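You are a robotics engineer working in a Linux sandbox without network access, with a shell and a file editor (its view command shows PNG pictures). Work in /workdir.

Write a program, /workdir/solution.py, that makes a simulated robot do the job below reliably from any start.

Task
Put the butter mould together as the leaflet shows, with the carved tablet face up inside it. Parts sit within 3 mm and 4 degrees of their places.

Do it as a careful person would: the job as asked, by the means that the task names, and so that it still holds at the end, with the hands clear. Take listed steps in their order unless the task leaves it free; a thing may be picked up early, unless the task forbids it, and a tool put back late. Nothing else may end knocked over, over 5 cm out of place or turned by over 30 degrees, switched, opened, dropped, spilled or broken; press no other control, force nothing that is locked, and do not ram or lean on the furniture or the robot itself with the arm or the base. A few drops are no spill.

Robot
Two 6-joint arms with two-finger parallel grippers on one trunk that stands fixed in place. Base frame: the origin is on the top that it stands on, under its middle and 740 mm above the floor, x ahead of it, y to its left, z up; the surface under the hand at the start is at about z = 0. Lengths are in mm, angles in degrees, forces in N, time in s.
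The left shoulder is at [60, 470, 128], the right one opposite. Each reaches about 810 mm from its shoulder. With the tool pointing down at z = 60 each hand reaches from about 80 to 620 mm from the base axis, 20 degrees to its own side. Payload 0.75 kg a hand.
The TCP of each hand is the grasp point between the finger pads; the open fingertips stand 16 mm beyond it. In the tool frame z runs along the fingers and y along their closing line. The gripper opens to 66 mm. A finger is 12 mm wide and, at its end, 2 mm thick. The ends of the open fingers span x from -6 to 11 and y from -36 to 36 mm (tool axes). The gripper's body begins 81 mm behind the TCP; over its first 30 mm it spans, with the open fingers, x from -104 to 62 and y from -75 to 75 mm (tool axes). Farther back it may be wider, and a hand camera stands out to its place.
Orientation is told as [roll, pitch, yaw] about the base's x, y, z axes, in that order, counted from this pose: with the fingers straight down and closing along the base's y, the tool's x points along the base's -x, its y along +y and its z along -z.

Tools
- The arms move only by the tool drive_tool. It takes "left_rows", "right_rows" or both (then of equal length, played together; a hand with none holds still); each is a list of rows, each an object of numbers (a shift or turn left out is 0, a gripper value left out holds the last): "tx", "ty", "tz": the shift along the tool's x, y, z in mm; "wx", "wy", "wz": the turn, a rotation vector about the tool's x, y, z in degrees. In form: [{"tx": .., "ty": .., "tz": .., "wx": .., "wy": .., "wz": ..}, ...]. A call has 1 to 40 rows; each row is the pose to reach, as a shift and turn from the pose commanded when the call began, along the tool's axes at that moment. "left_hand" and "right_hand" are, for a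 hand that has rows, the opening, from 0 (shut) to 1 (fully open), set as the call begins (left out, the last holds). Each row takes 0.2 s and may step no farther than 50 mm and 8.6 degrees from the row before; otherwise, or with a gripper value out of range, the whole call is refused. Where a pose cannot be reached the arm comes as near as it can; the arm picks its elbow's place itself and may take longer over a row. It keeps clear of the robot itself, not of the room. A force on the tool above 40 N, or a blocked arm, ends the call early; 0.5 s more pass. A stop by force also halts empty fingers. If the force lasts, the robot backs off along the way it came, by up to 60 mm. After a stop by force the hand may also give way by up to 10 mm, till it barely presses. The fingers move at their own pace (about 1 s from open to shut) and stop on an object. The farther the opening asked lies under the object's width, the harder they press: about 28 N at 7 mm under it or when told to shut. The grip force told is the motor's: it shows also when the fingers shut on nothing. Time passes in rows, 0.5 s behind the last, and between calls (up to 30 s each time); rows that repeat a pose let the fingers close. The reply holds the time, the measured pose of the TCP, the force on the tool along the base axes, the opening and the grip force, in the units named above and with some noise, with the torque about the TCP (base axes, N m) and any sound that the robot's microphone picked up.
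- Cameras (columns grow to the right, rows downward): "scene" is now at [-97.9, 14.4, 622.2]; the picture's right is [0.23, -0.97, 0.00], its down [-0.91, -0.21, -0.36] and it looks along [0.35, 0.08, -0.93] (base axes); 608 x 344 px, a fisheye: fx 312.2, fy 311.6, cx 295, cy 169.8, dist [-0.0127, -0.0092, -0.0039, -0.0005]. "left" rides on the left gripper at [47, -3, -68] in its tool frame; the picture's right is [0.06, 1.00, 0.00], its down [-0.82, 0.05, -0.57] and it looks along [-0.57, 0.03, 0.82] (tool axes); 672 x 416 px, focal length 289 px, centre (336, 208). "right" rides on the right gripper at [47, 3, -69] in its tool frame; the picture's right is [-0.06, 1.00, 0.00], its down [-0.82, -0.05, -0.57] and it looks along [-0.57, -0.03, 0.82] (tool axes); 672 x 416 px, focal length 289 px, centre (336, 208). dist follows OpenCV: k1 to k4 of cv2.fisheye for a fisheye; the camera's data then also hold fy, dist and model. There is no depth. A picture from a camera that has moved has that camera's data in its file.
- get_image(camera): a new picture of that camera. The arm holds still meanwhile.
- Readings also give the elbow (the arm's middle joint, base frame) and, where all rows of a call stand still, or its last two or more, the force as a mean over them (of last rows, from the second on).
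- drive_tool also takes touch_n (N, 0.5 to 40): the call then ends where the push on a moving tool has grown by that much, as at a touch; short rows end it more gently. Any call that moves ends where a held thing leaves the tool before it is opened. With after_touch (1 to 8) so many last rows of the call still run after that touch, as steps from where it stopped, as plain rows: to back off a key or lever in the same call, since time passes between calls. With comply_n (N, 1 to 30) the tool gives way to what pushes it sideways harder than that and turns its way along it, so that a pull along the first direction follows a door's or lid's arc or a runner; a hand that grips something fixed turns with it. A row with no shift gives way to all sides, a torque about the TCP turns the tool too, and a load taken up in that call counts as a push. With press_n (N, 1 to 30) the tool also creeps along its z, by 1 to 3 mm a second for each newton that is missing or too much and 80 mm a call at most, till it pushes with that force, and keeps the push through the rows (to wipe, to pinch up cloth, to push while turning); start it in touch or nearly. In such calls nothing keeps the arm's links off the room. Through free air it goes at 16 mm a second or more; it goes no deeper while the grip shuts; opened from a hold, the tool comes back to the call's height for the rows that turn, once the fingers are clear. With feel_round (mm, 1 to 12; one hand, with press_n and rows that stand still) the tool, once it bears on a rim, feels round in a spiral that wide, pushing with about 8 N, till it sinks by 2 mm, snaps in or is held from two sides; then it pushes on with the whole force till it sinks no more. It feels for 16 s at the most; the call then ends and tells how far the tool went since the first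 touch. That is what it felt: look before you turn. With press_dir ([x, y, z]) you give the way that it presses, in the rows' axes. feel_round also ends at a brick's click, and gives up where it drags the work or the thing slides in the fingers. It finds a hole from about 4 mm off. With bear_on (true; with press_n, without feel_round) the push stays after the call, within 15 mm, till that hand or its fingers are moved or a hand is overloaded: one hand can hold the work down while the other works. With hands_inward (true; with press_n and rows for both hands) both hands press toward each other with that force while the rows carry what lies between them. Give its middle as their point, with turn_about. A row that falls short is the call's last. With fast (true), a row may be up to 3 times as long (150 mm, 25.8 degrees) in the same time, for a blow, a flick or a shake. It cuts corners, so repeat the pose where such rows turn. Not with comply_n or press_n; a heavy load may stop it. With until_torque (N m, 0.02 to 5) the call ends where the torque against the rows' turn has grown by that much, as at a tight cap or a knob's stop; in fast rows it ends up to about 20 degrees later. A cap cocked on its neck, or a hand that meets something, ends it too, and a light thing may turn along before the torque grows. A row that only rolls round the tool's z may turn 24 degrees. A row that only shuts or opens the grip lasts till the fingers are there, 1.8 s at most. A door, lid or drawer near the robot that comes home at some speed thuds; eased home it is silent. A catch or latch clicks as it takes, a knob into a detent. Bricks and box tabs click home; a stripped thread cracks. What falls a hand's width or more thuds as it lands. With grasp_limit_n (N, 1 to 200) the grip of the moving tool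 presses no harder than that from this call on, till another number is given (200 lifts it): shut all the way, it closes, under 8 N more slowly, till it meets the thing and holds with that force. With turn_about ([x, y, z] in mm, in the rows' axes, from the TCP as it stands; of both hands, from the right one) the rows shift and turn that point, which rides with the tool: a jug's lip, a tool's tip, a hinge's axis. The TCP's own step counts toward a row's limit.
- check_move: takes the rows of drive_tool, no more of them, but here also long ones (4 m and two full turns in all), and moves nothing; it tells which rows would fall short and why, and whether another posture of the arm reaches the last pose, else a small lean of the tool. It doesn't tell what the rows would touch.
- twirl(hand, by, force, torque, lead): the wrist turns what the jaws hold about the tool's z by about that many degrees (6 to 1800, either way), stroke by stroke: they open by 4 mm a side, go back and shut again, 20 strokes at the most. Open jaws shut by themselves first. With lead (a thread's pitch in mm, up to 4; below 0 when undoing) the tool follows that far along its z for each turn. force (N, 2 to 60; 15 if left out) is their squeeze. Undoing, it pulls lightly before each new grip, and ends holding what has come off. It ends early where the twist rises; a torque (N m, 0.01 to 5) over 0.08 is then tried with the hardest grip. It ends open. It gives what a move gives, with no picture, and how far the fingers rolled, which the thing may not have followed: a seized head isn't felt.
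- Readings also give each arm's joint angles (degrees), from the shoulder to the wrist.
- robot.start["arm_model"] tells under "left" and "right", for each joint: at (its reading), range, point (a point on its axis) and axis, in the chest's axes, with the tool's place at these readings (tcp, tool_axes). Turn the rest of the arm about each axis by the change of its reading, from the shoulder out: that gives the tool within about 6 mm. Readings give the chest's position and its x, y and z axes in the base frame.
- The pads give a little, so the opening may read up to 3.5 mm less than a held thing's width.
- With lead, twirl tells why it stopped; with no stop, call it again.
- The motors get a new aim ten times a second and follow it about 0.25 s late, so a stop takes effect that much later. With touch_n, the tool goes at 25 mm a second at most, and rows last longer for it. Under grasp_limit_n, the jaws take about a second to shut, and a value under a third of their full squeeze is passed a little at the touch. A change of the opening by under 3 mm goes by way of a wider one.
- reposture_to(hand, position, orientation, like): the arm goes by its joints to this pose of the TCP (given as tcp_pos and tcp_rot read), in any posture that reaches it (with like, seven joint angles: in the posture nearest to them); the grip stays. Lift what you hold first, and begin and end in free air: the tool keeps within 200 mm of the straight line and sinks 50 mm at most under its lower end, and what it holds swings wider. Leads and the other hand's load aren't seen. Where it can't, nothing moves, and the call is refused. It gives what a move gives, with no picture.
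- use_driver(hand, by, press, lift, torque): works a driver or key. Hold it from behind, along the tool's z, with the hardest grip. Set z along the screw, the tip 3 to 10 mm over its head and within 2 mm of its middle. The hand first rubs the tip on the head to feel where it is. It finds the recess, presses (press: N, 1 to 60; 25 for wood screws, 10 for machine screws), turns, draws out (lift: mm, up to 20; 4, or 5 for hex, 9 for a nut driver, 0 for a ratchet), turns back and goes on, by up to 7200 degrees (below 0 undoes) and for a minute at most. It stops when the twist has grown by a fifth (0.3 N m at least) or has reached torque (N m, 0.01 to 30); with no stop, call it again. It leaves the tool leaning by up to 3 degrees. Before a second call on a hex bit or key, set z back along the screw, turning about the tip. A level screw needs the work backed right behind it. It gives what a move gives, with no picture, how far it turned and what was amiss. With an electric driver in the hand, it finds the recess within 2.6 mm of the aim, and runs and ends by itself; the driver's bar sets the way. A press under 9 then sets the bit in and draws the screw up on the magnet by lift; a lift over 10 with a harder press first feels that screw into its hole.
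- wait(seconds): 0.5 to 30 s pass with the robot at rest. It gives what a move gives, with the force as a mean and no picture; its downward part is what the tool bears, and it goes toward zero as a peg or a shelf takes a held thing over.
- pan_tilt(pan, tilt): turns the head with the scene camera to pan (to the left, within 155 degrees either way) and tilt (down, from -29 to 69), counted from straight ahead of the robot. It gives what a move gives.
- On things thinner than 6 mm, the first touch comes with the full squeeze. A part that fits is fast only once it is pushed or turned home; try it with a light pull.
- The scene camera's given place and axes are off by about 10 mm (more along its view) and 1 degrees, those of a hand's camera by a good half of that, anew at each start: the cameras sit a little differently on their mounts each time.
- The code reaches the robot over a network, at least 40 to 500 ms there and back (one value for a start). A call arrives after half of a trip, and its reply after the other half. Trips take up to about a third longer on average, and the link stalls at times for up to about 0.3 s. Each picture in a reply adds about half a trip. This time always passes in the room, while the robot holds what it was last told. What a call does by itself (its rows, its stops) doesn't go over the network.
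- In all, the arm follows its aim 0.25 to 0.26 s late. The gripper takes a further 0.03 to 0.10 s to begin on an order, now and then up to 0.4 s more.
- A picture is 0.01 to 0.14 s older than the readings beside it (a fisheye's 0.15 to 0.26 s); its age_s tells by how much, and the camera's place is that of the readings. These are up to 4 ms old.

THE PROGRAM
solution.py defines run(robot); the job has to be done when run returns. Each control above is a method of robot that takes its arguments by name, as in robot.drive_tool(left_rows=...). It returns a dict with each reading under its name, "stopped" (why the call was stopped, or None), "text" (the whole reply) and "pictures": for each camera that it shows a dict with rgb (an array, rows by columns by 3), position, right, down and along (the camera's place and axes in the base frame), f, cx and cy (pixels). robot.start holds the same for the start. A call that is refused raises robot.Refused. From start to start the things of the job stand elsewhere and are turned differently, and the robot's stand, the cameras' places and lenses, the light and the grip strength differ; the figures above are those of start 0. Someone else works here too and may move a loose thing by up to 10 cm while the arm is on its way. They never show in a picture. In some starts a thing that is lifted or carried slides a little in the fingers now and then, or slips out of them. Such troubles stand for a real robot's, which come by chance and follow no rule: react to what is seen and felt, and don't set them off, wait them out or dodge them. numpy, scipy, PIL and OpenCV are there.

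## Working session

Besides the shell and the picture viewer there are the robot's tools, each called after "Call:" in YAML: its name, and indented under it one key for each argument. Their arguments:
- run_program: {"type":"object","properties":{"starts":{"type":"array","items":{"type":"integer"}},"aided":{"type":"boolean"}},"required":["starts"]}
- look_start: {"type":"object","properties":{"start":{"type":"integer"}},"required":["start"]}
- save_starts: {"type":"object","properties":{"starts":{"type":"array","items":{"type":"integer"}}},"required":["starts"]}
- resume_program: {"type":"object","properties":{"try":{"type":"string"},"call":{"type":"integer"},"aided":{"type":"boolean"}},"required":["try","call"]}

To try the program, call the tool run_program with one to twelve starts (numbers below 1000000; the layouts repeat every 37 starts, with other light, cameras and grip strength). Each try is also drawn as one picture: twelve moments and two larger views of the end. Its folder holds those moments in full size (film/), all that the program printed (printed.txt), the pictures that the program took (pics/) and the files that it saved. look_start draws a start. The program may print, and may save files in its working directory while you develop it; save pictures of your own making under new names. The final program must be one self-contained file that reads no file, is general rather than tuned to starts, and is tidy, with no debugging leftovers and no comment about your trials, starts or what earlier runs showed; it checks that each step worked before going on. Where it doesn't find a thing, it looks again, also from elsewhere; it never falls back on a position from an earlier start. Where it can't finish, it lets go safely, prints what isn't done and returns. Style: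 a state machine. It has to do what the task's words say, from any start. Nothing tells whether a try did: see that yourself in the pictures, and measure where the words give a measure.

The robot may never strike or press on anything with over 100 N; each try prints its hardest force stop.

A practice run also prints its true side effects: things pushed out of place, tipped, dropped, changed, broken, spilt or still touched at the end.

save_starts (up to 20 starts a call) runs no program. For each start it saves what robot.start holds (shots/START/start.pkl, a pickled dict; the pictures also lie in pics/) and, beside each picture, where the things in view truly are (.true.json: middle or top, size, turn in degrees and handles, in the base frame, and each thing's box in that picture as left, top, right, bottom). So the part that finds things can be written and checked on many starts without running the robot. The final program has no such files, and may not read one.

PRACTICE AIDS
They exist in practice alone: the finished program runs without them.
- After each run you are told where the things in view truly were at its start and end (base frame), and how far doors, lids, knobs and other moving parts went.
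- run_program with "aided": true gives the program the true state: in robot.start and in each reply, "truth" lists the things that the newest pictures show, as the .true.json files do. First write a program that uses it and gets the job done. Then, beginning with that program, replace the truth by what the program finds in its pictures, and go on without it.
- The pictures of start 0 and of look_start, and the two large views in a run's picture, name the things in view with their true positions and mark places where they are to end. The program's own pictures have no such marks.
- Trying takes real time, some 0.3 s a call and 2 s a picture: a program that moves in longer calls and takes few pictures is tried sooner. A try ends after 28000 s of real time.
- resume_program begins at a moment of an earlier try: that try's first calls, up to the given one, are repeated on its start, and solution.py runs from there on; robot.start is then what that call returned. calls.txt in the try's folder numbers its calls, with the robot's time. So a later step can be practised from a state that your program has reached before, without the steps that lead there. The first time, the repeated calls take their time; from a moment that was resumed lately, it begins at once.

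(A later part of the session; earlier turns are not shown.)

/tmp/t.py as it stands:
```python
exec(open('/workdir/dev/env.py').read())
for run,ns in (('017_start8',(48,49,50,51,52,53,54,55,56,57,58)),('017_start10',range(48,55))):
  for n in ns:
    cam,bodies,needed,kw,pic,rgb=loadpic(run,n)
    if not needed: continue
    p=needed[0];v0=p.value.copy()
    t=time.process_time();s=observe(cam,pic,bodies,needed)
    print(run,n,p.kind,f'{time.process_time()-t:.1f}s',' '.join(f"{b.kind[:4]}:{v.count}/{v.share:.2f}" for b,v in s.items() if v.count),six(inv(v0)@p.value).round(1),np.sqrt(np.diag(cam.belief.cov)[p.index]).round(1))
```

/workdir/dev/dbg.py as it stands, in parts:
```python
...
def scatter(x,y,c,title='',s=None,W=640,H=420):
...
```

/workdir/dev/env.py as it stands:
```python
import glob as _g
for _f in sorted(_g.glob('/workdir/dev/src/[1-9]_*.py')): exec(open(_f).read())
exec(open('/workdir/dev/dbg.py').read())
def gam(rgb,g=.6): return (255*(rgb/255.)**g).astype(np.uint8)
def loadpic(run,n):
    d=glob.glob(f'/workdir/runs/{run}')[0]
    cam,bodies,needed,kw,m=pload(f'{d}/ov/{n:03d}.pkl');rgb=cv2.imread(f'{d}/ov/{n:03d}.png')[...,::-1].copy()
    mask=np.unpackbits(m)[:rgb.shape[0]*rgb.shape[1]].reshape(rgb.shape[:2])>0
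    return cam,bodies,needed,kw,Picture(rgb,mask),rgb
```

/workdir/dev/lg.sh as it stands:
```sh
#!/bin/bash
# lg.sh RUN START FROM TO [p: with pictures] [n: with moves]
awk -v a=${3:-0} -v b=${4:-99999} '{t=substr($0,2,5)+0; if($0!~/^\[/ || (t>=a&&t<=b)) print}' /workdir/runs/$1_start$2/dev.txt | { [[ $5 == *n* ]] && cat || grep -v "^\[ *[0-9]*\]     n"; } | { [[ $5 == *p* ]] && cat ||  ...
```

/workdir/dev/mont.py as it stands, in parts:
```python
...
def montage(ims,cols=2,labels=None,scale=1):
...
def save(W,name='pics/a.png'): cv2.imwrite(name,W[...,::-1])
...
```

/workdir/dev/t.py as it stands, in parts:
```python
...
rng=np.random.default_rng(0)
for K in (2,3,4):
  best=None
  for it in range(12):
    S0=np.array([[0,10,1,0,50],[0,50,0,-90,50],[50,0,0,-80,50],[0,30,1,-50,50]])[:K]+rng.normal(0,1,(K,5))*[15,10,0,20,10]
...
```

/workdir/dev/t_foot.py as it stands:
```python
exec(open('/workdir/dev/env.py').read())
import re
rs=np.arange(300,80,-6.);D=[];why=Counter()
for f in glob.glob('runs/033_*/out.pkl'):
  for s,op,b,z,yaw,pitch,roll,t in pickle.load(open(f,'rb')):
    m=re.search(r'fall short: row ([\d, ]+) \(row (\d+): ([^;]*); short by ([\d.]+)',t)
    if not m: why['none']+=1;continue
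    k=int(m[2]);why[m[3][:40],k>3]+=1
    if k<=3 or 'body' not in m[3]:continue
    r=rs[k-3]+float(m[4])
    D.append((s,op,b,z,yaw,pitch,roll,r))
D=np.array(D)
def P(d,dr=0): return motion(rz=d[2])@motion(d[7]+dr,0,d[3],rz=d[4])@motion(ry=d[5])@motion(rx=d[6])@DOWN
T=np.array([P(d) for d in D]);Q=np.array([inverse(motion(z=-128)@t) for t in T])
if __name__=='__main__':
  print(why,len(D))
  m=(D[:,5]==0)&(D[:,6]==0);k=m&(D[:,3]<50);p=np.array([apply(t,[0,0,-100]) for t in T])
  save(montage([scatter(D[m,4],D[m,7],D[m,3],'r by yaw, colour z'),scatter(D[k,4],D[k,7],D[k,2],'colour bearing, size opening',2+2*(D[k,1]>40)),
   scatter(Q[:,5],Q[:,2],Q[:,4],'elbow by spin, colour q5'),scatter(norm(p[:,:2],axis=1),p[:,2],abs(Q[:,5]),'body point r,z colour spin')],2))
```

```bash
cd /workdir; cat >> dev/t.py <<'EOF'
G=np.cumsum(np.r_[0,np.diff(D[:,0])!=0])
for g in range(6):print(g,D[G==g,0][0],(G==g).sum(),np.percentile(d[G==g],[5,25,50,75,95]))
save(montage([scatter(D[:,i],d,G*1.,n) for i,n in((2,'bearing'),(3,'z'),(4,'yaw'),(5,'pitch'))]+[scatter(Q[:,1],d,Q[:,2],'q2'),scatter(Q[:,0],d,G*1.,'q1')],2))
EOF
sed -i 's/for K in (2,3,4)/for K in (4,)/;s/range(12)/range(4)/' dev/t.py; OMP_NUM_THREADS=1 python3 dev/t.py
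```

```text
4 pct [-14.08  -9.37  -3.4    0.12   3.05   9.27  15.48] [18.24 29.04 59.16  5.99]
[[  -5.33  -48.33    2.41  -23.71   86.38]
 [  22.45   22.88    0.99  -40.17   64.24]
 [  79.63   19.56   -1.05  -82.48   43.69]
 [  -1.92   45.65    0.28 -119.01  103.69]] [458 252  52 221]
0 1.0 159 [-9.38 -3.4  -0.2   2.51  8.42]
1 -1.0 167 [-7.8  -2.91  0.93  4.95 10.22]
2 1.0 167 [-10.09  -2.92   0.15   2.31   7.27]
3 -1.0 160 [-9.38 -3.87  0.16  3.19  8.05]
4 1.0 170 [-10.94  -4.68  -0.39   2.14  10.08]
5 -1.0 160 [-8.22 -2.98 -0.06  3.55  9.03]
```

View /workdir/pics/a.png

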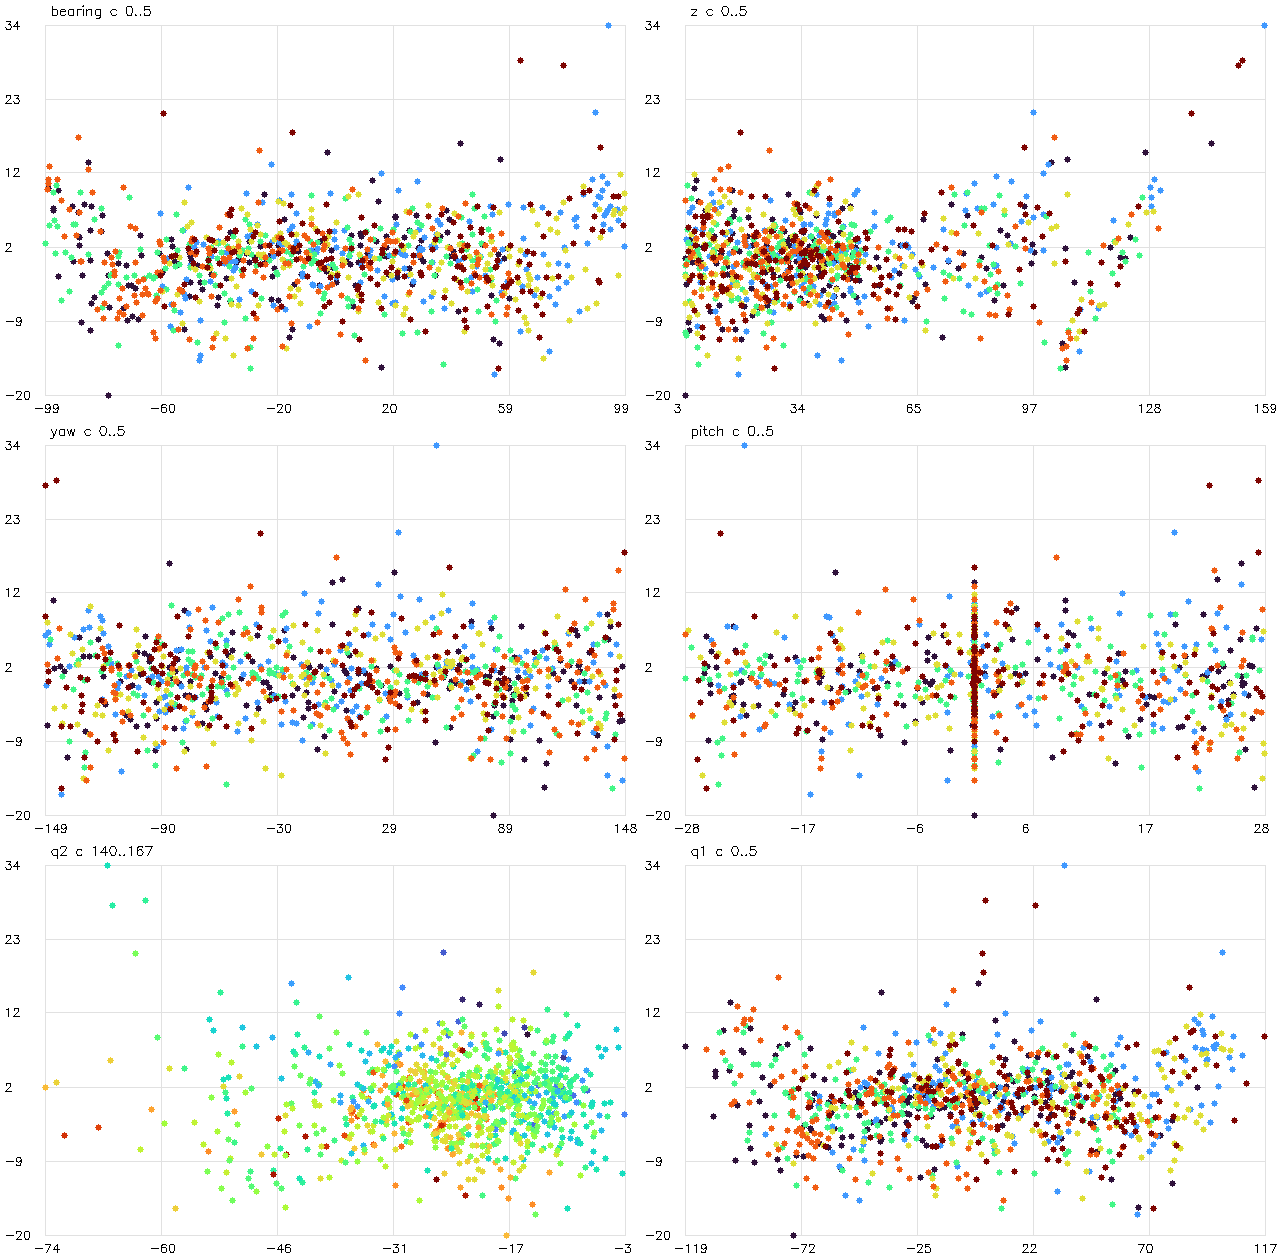

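```bash
cd /workdir; python3 - <<'EOF'
import pickle,numpy as np,glob
np.set_printoptions(linewidth=200,suppress=True,precision=1)
for run in('020_start25','031_start112','031_start114'):
    R=pickle.load(open(f'runs/{run}/rec.pkl','rb'));n=0
    for r in R:
        if abs(r['aim']-r['q']).max()>2.2 and r['state'] not in('enter','seat','set_down','drag') and n<5:
            n+=1;print(run,f"{r['clock']:.0f}",r['side'][0],r['state'],len(r['cmd']),'aim',r['aim'],'q',r['q'],'F',r['force'])
EOF
W=210 dev/lg.sh 031 109 222 460
```

```text
020_start25 728 l grasp 14 aim [-71.7  23.9  78.9  -2.1  79.9 -72.4] q [-71.7  21.7  79.   -2.   79.7 -72.6] F [-4.1 15.1 28. ]
020_start25 780 l survey 18 aim [ 25.7 -17.7 103.6  -1.5  95.8  24.9] q [ 28.1 -16.5 105.2  -1.6  94.7  25.6] F [-1.9 -1.1 -1.8]
020_start25 857 l grasp 14 aim [-71.4  23.5  79.9  -1.2  78.4 -72.3] q [-70.5  21.3  78.8  -0.4  79.2 -73. ] F [-2.3  8.1 35. ]
020_start25 876 l survey 17 aim [ 24.5 -17.6 103.3  -0.9  96.   23.7] q [ 25.6 -15.1 105.5  -3.   94.6  24.8] F [-3.2 -1.8 -1.8]
020_start25 911 l survey 18 aim [ 25.1 -17.4 103.4  -1.3  95.8  24.3] q [ 27.1 -14.6 104.2  -1.8  95.1  24.5] F [-1.8 -1.5 -1.4]
031_start112 941 r survey 13 aim [-26.2 -19.5 105.6  -0.9  96.5 -26.4] q [-29.2 -20.6 106.1   1.1  96.6 -28.3] F [-2.   1.5 -1.7]
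031_start112 952 r search 6 aim [ 57.8  -9.2 113.8  -0.6  78.2  12.7] q [ 57.8 -11.6 113.8  -0.3  78.4  13.4] F [-1.6 -3.2 -1.6]
031_start112 962 r search 12 aim [-26.3 -19.1 105.2  -0.8  96.9 -26.5] q [-28.8 -20.2 105.7   0.9  96.9 -28.3] F [-2.1  1.1 -1.3]
031_start112 966 r inspect 15 aim [ 70.2  -2.1 106.5  -0.7  76.7  84.5] q [ 70.6  -4.4 106.8  -1.5  76.5  85.9] F [-0.3  1.2  2.7]
031_start112 1041 r check 5 aim [ 62.4  16.8  70.7  -0.8  95.  -11.9] q [ 62.4  19.1  70.5  -0.3  95.5 -12.6] F [3.2 4.9 2. ]
031_start114 282 l survey 17 aim [ 23.7 -19.6 105.6   3.5  92.4  24. ] q [ 27.  -20.7 105.9   1.6  92.4  26. ] F [-2.  -2.  -2.2]
031_start114 287 l search 12 aim [-54.7 -22.2 125.6   3.6  75.   -9.6] q [-54.6 -25.  126.1   3.9  75.5 -10.1] F [0.6 0.3 1.8]
031_start114 288 l search 3 aim [-54.7 -22.2 125.6   3.6  75.   -9.6] q [-54.6 -24.5 125.6   3.3  75.4  -9.6] F [-1.6  1.8 -1.3]
031_start114 295 l search 6 aim [-61.5 -21.  124.6   3.7  75.  -16.5] q [-61.4 -23.2 124.3   3.7  75.6 -17. ] F [-1.2  1.3 -0.5]
031_start114 303 l search 9 aim [-30.9 -25.8 128.3   3.7  75.7  59.2] q [-29.5 -28.  128.3   3.3  76.2  60.2] F [-0.5  0.3  1.7]
[ 223] DROP side 4 17 [302. 318. 113.]
[ 224] RECOVER call 125 left side w 0.0 Trouble('the side slipped from the fingers')
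[ 224] RETREAT call 125 left side w 0.0
[ 229] SURVEY call 128
[ 233] DROPPED side from 113: [335.0, 322.0, 23.0] tilt 90 z [16.0, 30.0] lost 2
[ 248] SEARCH call 136
[ 260] LOCATE 49089 (array([334., 314., 20.]), array([-0.01, 0.01, 1. ])) 3.1s
[ 260] PLACE end holder False merits [0.27 0.26] centre [368. 302. 8.] up [ 0. -0. 1.] (0, 0) true ([390.0, 320.0, 8.0], 0)
[ 275] LOCATE 46749 (array([348., 316., 21.]), array([ 0.02, 0.01, -1. ])) 3.3s
[ 288] LOCATE 37972 (array([343., 317., 21.]), array([-0.01, -0. , 1. ])) 2.7s
[ 288] PLACE end holder False merits [0.13 0.14] centre [368. 302. 8.] up [ 0. -0. 1.] (0, 0) true ([390.0, 320.0, 8.0], 0)
[ 302] LOCATE 40618 (array([339., 315., 22.]), array([-0. , 0.03, 1. ])) 3.2s
[ 318] LOCATE 44263 (array([339., 314., 22.]), array([ 0. , -0.02, -1. ])) 3.2s
[ 318] PLACE end holder False merits [0.19 0.2 ] centre [368. 302. 8.] up [ 0. -0. 1.] (0, 0) true ([390.0, 320.0, 8.0], 0)
[ 337] LOCATE 38250 (array([333., 318., 22.]), array([-0.01, -0. , 1. ])) 3.2s
[ 337] PLACE end holder False merits [0.32 0.32] centre [368. 302. 8.] up [ 0. -0. 1.] (0, 0) true ([390.0, 320.0, 8.0], 0)
[ 355] LOCATE 47447 (array([366., 319., 21.]), array([-0.03, -0.12, -0.99])) 3.1s
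[ 374] LOCATE 45393 (array([347., 319., 21.]), array([-0.01, 0.01, -1. ])) 3.3s
[ 374] PLACE end holder False merits [0.1 0.09] centre [368. 302. 8.] up [ 0. -0. 1.] (0, 0) true ([390.0, 320.0, 8.0], 0)
[ 389] LOCATE 32127 (array([352., 316., 24.]), array([-0., -0., 1.])) 3.2s
[ 401] LOCATE 36166 (array([331., 317., 21.]), array([-0. , -0.01, -1. ])) 3.0s
[ 401] PLACE end holder False merits [0.35 0.36] centre [368. 302. 8.] up [ 0. -0. 1.] (0, 0) true ([390.0, 320.0, 8.0], 0)
[ 416] LOCATE 43094 (array([337., 324., 24.]), array([ 0. , -1. , -0.02])) 3.5s
[ 416] PLACE side False merits [0.39 0.33 0.49 0.66] centre [304. 314. 145.] up [-0.01 0. 1. ] (-90, 0) true ([255.0, 348.0, 38.0], 0)
[ 430] LOCATE 48853 (array([341., 316., 23.]), array([-0.01, -1. , -0.03])) 2.7s
[ 443] LOCATE 36296 (array([338., 316., 22.]), array([-0. , 1. , 0.01])) 3.5s
[ 443] PLACE side True merits [0.46 0.56 0.71 0.6 ] centre [338. 316. 22.] up [-0. -1. -0.01] (-90, 0) true ([335.0, 322.0, 23.0], 90)
[ 454] RECOVER call 233 left side w 66.1 Trouble('not found: end, end')
[ 454] SURVEY call 233
```

```bash
cd /workdir; W=200 dev/lg.sh 031 111 80 100 p; W=200 dev/lg.sh 031 111 196 420; grep -h "PLACE" runs/031_*/dev.txt | sed 's/  */ /g' | cut -c1-190 | head -70
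```

```text
[ 84] pic 8 call 43 (0.3s) *tabl:125/0.99 [-5.7 -7.8 -0.9 -0.4 0.8 -0.5]
[ 84] plan right tablet cost 0.7 grasp [-9. 0. 24. 0. 0. 0.] at [ 386. -359. -0.] seat [ 0. 0. 21. 0. 0. 0.]
[ 84] GRASP call 43 right tablet w 65.5
[ 90] pic 9 call 46 (0.6s) *tabl:233/0.00 [-0. -0. 0. 0. 0. 0.]
[ 90] RECOVER call 46 right tablet w 65.5 Missing('the tablet is not where it was seen')
[ 90] RETREAT call 46 right tablet w 65.5
[ 96] SURVEY call 49
[ 100] HEAD 10 call 51 (0.3s) base:443/0.99 sh:244/0.83 eh:119/0.88 ramm:125/0.98 tabl:72/0.01 clam:100/0.96 clam:88/0.87 side:132/0.86 side:161/0.68 end:40/0.89 end:37/0.94
[ 100] HEAD 11 call 51 (0.2s) base:443/0.99 sh:245/0.82 eh:119/0.88 ramm:125/0.98 tabl:66/0.87 clam:100/0.96 clam:88/0.87 side:132/0.86 side:161/0.67 end:40/0.89 end:37/0.94
[ 100] CHOOSE call 51
[ 100] plan right tablet cost 0.6 grasp [-9. 0. 24. 0. 0. 0.] at [ 422. -450. 0.] seat [ 0. 0. 21. 0. 0. 0.]
[ 100] INSPECT call 51 right tablet w 65.5
[ 196] RECOVER call 93 left side w 0.1 Trouble('the side slipped from the fingers')
[ 196] RETREAT call 93 left side w 0.1
[ 201] SURVEY call 96
[ 206] DROPPED side from 71: [148.0, 231.0, 30.0] tilt 72 z [11.0, 49.0] lost 1
[ 206] SEARCH call 98
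[ 219] LOCATE 26042 (array([140., 256., 31.]), array([ 0. , -0.95, -0.32])) 3.2s
[ 219] PLACE side False merits [0.47 0.32 0.31 0.38] centre [174. 234. 102.] up [-0.01 -0.01 1. ] (-90, 0) true ([148.0, 231.0, 30.0], 72)
[ 244] LOCATE 18106 (array([103., 297., 39.]), array([0.3 , 0.95, 0.02])) 3.6s
[ 275] LOCATE 31104 (array([133., 259., 28.]), array([-0.04, -0.96, 0.29])) 3.3s
[ 275] PLACE side False merits [0.34 0.24 0.2 0.3 ] centre [174. 234. 102.] up [-0.01 -0.01 1. ] (-90, 0) true ([148.0, 231.0, 30.0], 72)
[ 294] LOCATE 24777 (array([149., 232., 29.]), array([0.03, 0.95, 0.3 ])) 3.5s
[ 294] PLACE side True merits [0.99 0.97 0.65 0.72] centre [149. 232. 29.] up [0.03 0.95 0.3 ] (90, 0) true ([148.0, 231.0, 30.0], 72)
[ 308] CHOOSE call 131
[ 308] plan left side cost 6.7 grasp [ 0. 23. 32. -66. 68. 70.] at [177. 234. 20.] seat [290. 299. 20. 55. -56. -75.]
[ 308] INSPECT call 131 left side w 65.9
[ 315] PLACE side True merits [0.95 0.96 0.54 0.77] centre [147. 233. 31.] up [-0.02 -0.95 0.32] (-90, 0) true ([148.0, 231.0, 30.0], 72)
[ 315] plan left side cost 6.7 grasp [ -1. -23. 32. 69. 66. -71.] at [177. 234. 21.] seat [290. 299. 21. -56. -55. 79.]
[ 315] DRAG call 134 left side w 65.9
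[ 348] SURVEY call 143
[ 351] SEARCH call 145
[ 368] LOCATE 26693 (array([147., 230., 27.]), array([0.03, 0.95, 0.3 ])) 3.1s
[ 383] LOCATE 49174 (array([151., 239., 28.]), array([0.04, 0.96, 0.27])) 3.5s
[ 383] PLACE side True merits [0.91 0.88 0.68 0.67] centre [151. 239. 28.] up [0.04 0.96 0.27] (90, 0) true ([148.0, 231.0, 30.0], 72)
[ 400] CHOOSE call 162
[ 400] plan left side cost 6.6 grasp [ 0. 23. 36. -56. 57. 76.] at [178. 234. 21.] seat [291. 299. 21. 56. -57. -75.]
[ 400] INSPECT call 162 left side w 65.5
[ 407] PLACE side True merits [0.96 0.94 0.7 0.83] centre [147. 234. 30.] up [0.02 0.95 0.3 ] (90, 0) true ([148.0, 231.0, 30.0], 72)
[ 407] plan left side cost 6.9 grasp [ 1. 23. 32. -67. 69. 69.] at [178. 235. 21.] seat [290. 300. 21. 55. -56. -75.]
[ 407] DRAG call 165 left side w 65.5
[ 178] PLACE side True merits [0.93 0.92 0.53 0.67] centre [181. 251. 7.] up [0. 1. 0.] (90, 0) true ([177.0, 257.0, 7.0], 90)
[ 195] PLACE side True merits [0.92 0.93 0.41 0.64] centre [180. 252. 7.] up [ 0. -1. 0.] (-90, 0) true ([177.0, 257.0, 7.0], 90)
[ 236] PLACE side False merits [0.29 0.33 0.36 0.3 ] centre [150. 252. 7.] up [-0. -1. -0.] (90, 0) true ([156.0, 255.0, 7.0], 90)
[ 254] PLACE side True merits [0.82 0.95 0.75 0.53] centre [159. 248. 7.] up [0. 1. 0.] (90, 0) true ([156.0, 255.0, 7.0], 90)
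[ 269] PLACE side True merits [0.97 0.96 0.45 0.66] centre [159. 250. 7.] up [0. 1. 0.] (90, 0) true ([156.0, 255.0, 7.0], 90)
[ 671] PLACE end False merits [0.48 0.44 0.22 0.22] centre [428. 325. 144.] up [0.05 0.01 1. ] (90, 0) true ([434.0, 223.0, 28.0], 180)
[ 688] PLACE end True merits [0.69 0.7 0.96 0.96] centre [437. 215. 28.] up [0. 0. 1.] (0, 0) true ([434.0, 223.0, 28.0], 180)
[ 703] PLACE end True merits [0.9 0.91 0.83 0.81] centre [437. 216. 28.] up [0. 0. 1.] (0, 0) true ([434.0, 223.0, 28.0], 180)
[ 920] PLACE clamp True merits [0.46 0.46 0.96 0.97] centre [ 284. -127. 22.] up [-0.26 0.96 -0.11] (90, 0) true ([282.0, -121.0, 22.0], 90)
[ 938] PLACE clamp True merits [0.77 0.76 0.42 0.43] centre [ 282. -128. 21.] up [-0.28 0.96 -0.01] (90, 0) true ([282.0, -121.0, 22.0], 90)
[ 997] PLACE clamp True merits [0.97 0.96 0.36 0.37] centre [ 236. -140. 7.] up [0. 1. 0.] (90, 0) true ([235.0, -130.0, 7.0], 90)
[ 1016] PLACE clamp True merits [0.91 0.9 0.41 0.41] centre [ 235. -137. 7.] up [0. 1. 0.] (90, 0) true ([235.0, -130.0, 7.0], 90)
[ 113] PLACE tablet True merits [1. 1.] centre [ 211. -157. 9.] up [0. 0. 1.] (0, 0) true ([216.0, -151.0, 9.0], 0)
[ 127] PLACE tablet True merits [1. 1.] centre [ 212. -156. 9.] up [0. 0. 1.] (0, 0) true ([216.0, -151.0, 9.0], 0)
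[ 260] PLACE end holder False merits [0.27 0.26] centre [368. 302. 8.] up [ 0. -0. 1.] (0, 0) true ([390.0, 320.0, 8.0], 0)
[ 288] PLACE end holder False merits [0.13 0.14] centre [368. 302. 8.] up [ 0. -0. 1.] (0, 0) true ([390.0, 320.0, 8.0], 0)
[ 318] PLACE end holder False merits [0.19 0.2 ] centre [368. 302. 8.] up [ 0. -0. 1.] (0, 0) true ([390.0, 320.0, 8.0], 0)
[ 337] PLACE end holder False merits [0.32 0.32] centre [368. 302. 8.] up [ 0. -0. 1.] (0, 0) true ([390.0, 320.0, 8.0], 0)
[ 374] PLACE end holder False merits [0.1 0.09] centre [368. 302. 8.] up [ 0. -0. 1.] (0, 0) true ([390.0, 320.0, 8.0], 0)
[ 401] PLACE end holder False merits [0.35 0.36] centre [368. 302. 8.] up [ 0. -0. 1.] (0, 0) true ([390.0, 320.0, 8.0], 0)
[ 416] PLACE side False merits [0.39 0.33 0.49 0.66] centre [304. 314. 145.] up [-0.01 0. 1. ] (-90, 0) true ([255.0, 348.0, 38.0], 0)
[ 443] PLACE side True merits [0.46 0.56 0.71 0.6 ] centre [338. 316. 22.] up [-0. -1. -0.01] (-90, 0) true ([335.0, 322.0, 23.0], 90)
[ 480] PLACE end holder False merits [0.13 0.13] centre [369. 301. 8.] up [-0. -0. 1.] (0, 0) true ([390.0, 320.0, 8.0], 0)
[ 508] PLACE end holder False merits [0.35 0.33] centre [369. 301. 8.] up [-0. -0. 1.] (0, 0) true ([390.0, 320.0, 8.0], 0)
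[ 535] PLACE end holder False merits [0.25 0.25] centre [369. 301. 8.] up [-0. -0. 1.] (0, 0) true ([390.0, 320.0, 8.0], 0)
[ 550] PLACE end holder False merits [0.26 0.24] centre [369. 301. 8.] up [-0. -0. 1.] (0, 0) true ([390.0, 320.0, 8.0], 0)
[ 602] PLACE end holder False merits [0.38 0.38] centre [369. 301. 8.] up [-0. -0. 1.] (0, 0) true ([390.0, 320.0, 8.0], 0)
[ 614] PLACE end holder False merits [0.34 0.32] centre [369. 301. 8.] up [-0. -0. 1.] (0, 0) true ([390.0, 320.0, 8.0], 0)
[ 627] PLACE side True merits [0.46 0.54 0.74 0.59] centre [338. 317. 23.] up [ 0. -1. -0.01] (-90, 0) true ([335.0, 322.0, 23.0], 90)
[ 664] PLACE end holder False merits [0.11 0.12] centre [369. 302. 8.] up [-0. -0. 1.] (0, 0) true ([390.0, 320.0, 8.0], 0)
[ 691] PLACE end holder False merits [0.35 0.34] centre [369. 302. 8.] up [-0. -0. 1.] (0, 0) true ([390.0, 320.0, 8.0], 0)
[ 721] PLACE end holder False merits [0.19 0.15] centre [369. 302. 8.] up [-0. -0. 1.] (0, 0) true ([390.0, 320.0, 8.0], 0)
[ 739] PLACE end holder False merits [0.26 0.26] centre [369. 302. 8.] up [-0. -0. 1.] (0, 0) true ([390.0, 320.0, 8.0], 0)
[ 776] PLACE end holder False merits [0.16 0.17] centre [369. 302. 8.] up [-0. -0. 1.] (0, 0) true ([390.0, 320.0, 8.0], 0)
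[ 790] PLACE end holder False merits [0.31 0.32] centre [369. 302. 8.] up [-0. -0. 1.] (0, 0) true ([390.0, 320.0, 8.0], 0)
[ 824] PLACE side True merits [0.53 0.46 0.59 0.71] centre [337. 319. 23.] up [ 0. -1. -0.02] (-90, 0) true ([335.0, 322.0, 23.0], 90)
[ 861] PLACE end holder False merits [0.09 0.1 ] centre [369. 303. 8.] up [ 0. -0. 1.] (0, 0) true ([390.0, 320.0, 8.0], 0)
[ 906] PLACE end holder False merits [0.27 0.25] centre [369. 303. 8.] up [ 0. -0. 1.] (0, 0) true ([390.0, 320.0, 8.0], 0)
[ 934] PLACE end holder False merits [0.28 0.27] centre [369. 303. 8.] up [ 0. -0. 1.] (0, 0) true ([390.0, 320.0, 8.0], 0)
[ 949] PLACE end holder False merits [0.23 0.29] centre [369. 303. 8.] up [ 0. -0. 1.] (0, 0) true ([390.0, 320.0, 8.0], 0)
[ 1003] PLACE end holder False merits [0.26 0.24] centre [369. 303. 8.] up [ 0. -0. 1.] (0, 0) true ([390.0, 320.0, 8.0], 0)
[ 1018] PLACE side False merits [0.22 0.27 0.27 0.22] centre [337. 316. 24.] up [-0. -1. -0.] (90, 0) true ([335.0, 322.0, 23.0], 90)
[ 1049] PLACE side False merits [0.12 0.12 0.32 0.29] centre [337. 316. 24.] up [-0. -1. -0.] (90, 0) true ([335.0, 322.0, 23.0], 90)
[ 1079] PLACE side True merits [0.48 0.37 0.5 0.7 ] centre [336. 316. 24.] up [-0. -1. -0.01] (-90, 0) true ([335.0, 322.0, 23.0], 90)
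[ 456] PLACE clamp True merits [0.91 0.92 0.37 0.36] centre [ 248. -246. 7.] up [ 0. -1. 0.] (-90, 0) true ([251.0, -247.0, 7.0], 90)
[ 472] PLACE clamp True merits [0.95 0.94 0.37 0.36] centre [ 247. -247. 7.] up [ 0. -1. 0.] (-90, 0) true ([251.0, -247.0, 7.0], 90)
[ 219] PLACE side False merits [0.47 0.32 0.31 0.38] centre [174. 234. 102.] up [-0.01 -0.01 1. ] (-90, 0) true ([148.0, 231.0, 30.0], 72)
[ 275] PLACE side False merits [0.34 0.24 0.2 0.3 ] centre [174. 234. 102.] up [-0.01 -0.01 1. ] (-90, 0) true ([148.0, 231.0, 30.0], 72)
[ 294] PLACE side True merits [0.99 0.97 0.65 0.72] centre [149. 232. 29.] up [0.03 0.95 0.3 ] (90, 0) true ([148.0, 231.0, 30.0], 72)
[ 315] PLACE side True merits [0.95 0.96 0.54 0.77] centre [147. 233. 31.] up [-0.02 -0.95 0.32] (-90, 0) true ([148.0, 231.0, 30.0], 72)
[ 383] PLACE side True merits [0.91 0.88 0.68 0.67] centre [151. 239. 28.] up [0.04 0.96 0.27] (90, 0) true ([148.0, 231.0, 30.0], 72)
[ 407] PLACE side True merits [0.96 0.94 0.7 0.83] centre [147. 234. 30.] up [0.02 0.95 0.3 ] (90, 0) true ([148.0, 231.0, 30.0], 72)
[ 488] PLACE side False merits [0.47 0.34 0.54 0.52] centre [260. 300. 31.] up [0.02 0.95 0.3 ] (90, 0) true ([148.0, 231.0, 30.0], 72)
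[ 574] PLACE side True merits [0.68 0.52 0.85 0.88] centre [150. 235. 29.] up [0.03 0.94 0.33] (90, 0) true ([148.0, 231.0, 30.0], 72)
[ 594] PLACE side True merits [0.96 0.95 0.69 0.81] centre [148. 234. 30.] up [0.02 0.95 0.3 ] (90, 0) true ([148.0, 231.0, 30.0], 72)
[ 674] PLACE side False merits [0.41 0.45 0.47 0.35] centre [273. 268. 31.] up [0.02 0.95 0.3 ] (-90, 0) true ([148.0, 231.0, 30.0], 73)
[ 740] PLACE side True merits [0.53 0.7 0.91 0.9 ] centre [149. 235. 31.] up [0.02 0.95 0.32] (90, 0) true ([148.0, 231.0, 30.0], 73)
[ 192] PLACE side True merits [0.39 0.56 0.9 0.61] centre [249. 174. 7.] up [ 0. -1. 0.] (-90, 0) true ([244.0, 165.0, 7.0], 90)
[ 207] PLACE side True merits [0.82 0.7 0.51 0.5 ] centre [251. 172. 7.] up [ 0. -1. 0.] (-90, 0) true ([244.0, 165.0, 7.0], 90)
[ 425] PLACE side False merits [0.48 0.51 0.53 0.48] centre [ 69. -96. 143.] up [-0.04 0.06 1. ] (180, 0) true ([46.0, -85.0, 32.0], 0)
[ 442] PLACE side True merits [0.9 0.76 0.63 0.88] centre [ 56. -80. 32.] up [0. 0. 1.] (0, 0) true ([46.0, -85.0, 32.0], 0)
[ 464] PLACE side True merits [0.98 0.8 0.66 0.93] centre [ 55. -80. 32.] up [0. 0. 1.] (0, 0) true ([46.0, -85.0, 32.0], 0)
[ 678] PLACE end True merits [0.94 0.93 0.65 0.67] centre [316. 217. 30.] up [-1. 0. 0.] (0, 90) true ([308.0, 212.0, 30.0], 90)
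[ 692] PLACE end True merits [0.93 0.96 0.82 0.8 ] centre [314. 219. 30.] up [1. 0. 0.] (0, -90) true ([308.0, 212.0, 30.0], 90)
[ 952] PLACE clamp True merits [0.41 0.41 0.93 0.92] centre [ 237. -153. 22.] up [-0.01 0.16 0.99] (0, 0) true ([225.0, -161.0, 23.0], 0)
[ 966] PLACE clamp True merits [0.97 0.99 0.58 0.56] centre [ 237. -154. 23.] up [0. 0. 1.] (0, 0) true ([225.0, -161.0, 23.0], 0)
[ 1113] PLACE rammer False merits [0.43 0.37] centre [262. -72. 152.] up [ 0.01 -0.02 1. ] (0, 0) true ([89.0, -210.0, 32.0], 0)
[ 1129] PLACE rammer True merits [0.82 0.83] centre [ 101. -205. 32.] up [0. 0. 1.] (0, 0) true ([89.0, -210.0, 32.0], 0)
[ 1142] PLACE rammer True merits [0.85 0.84] centre [ 101. -204. 32.] up [0. 0. 1.] (0, 0) true ([89.0, -210.0, 32.0], 0)
[ 125] PLACE tablet True merits [0.95 0.97] centre [208. -64. 9.] up [0. 0. 1.] (0, 0) true ([203.0, -66.0, 9.0], 0)
```

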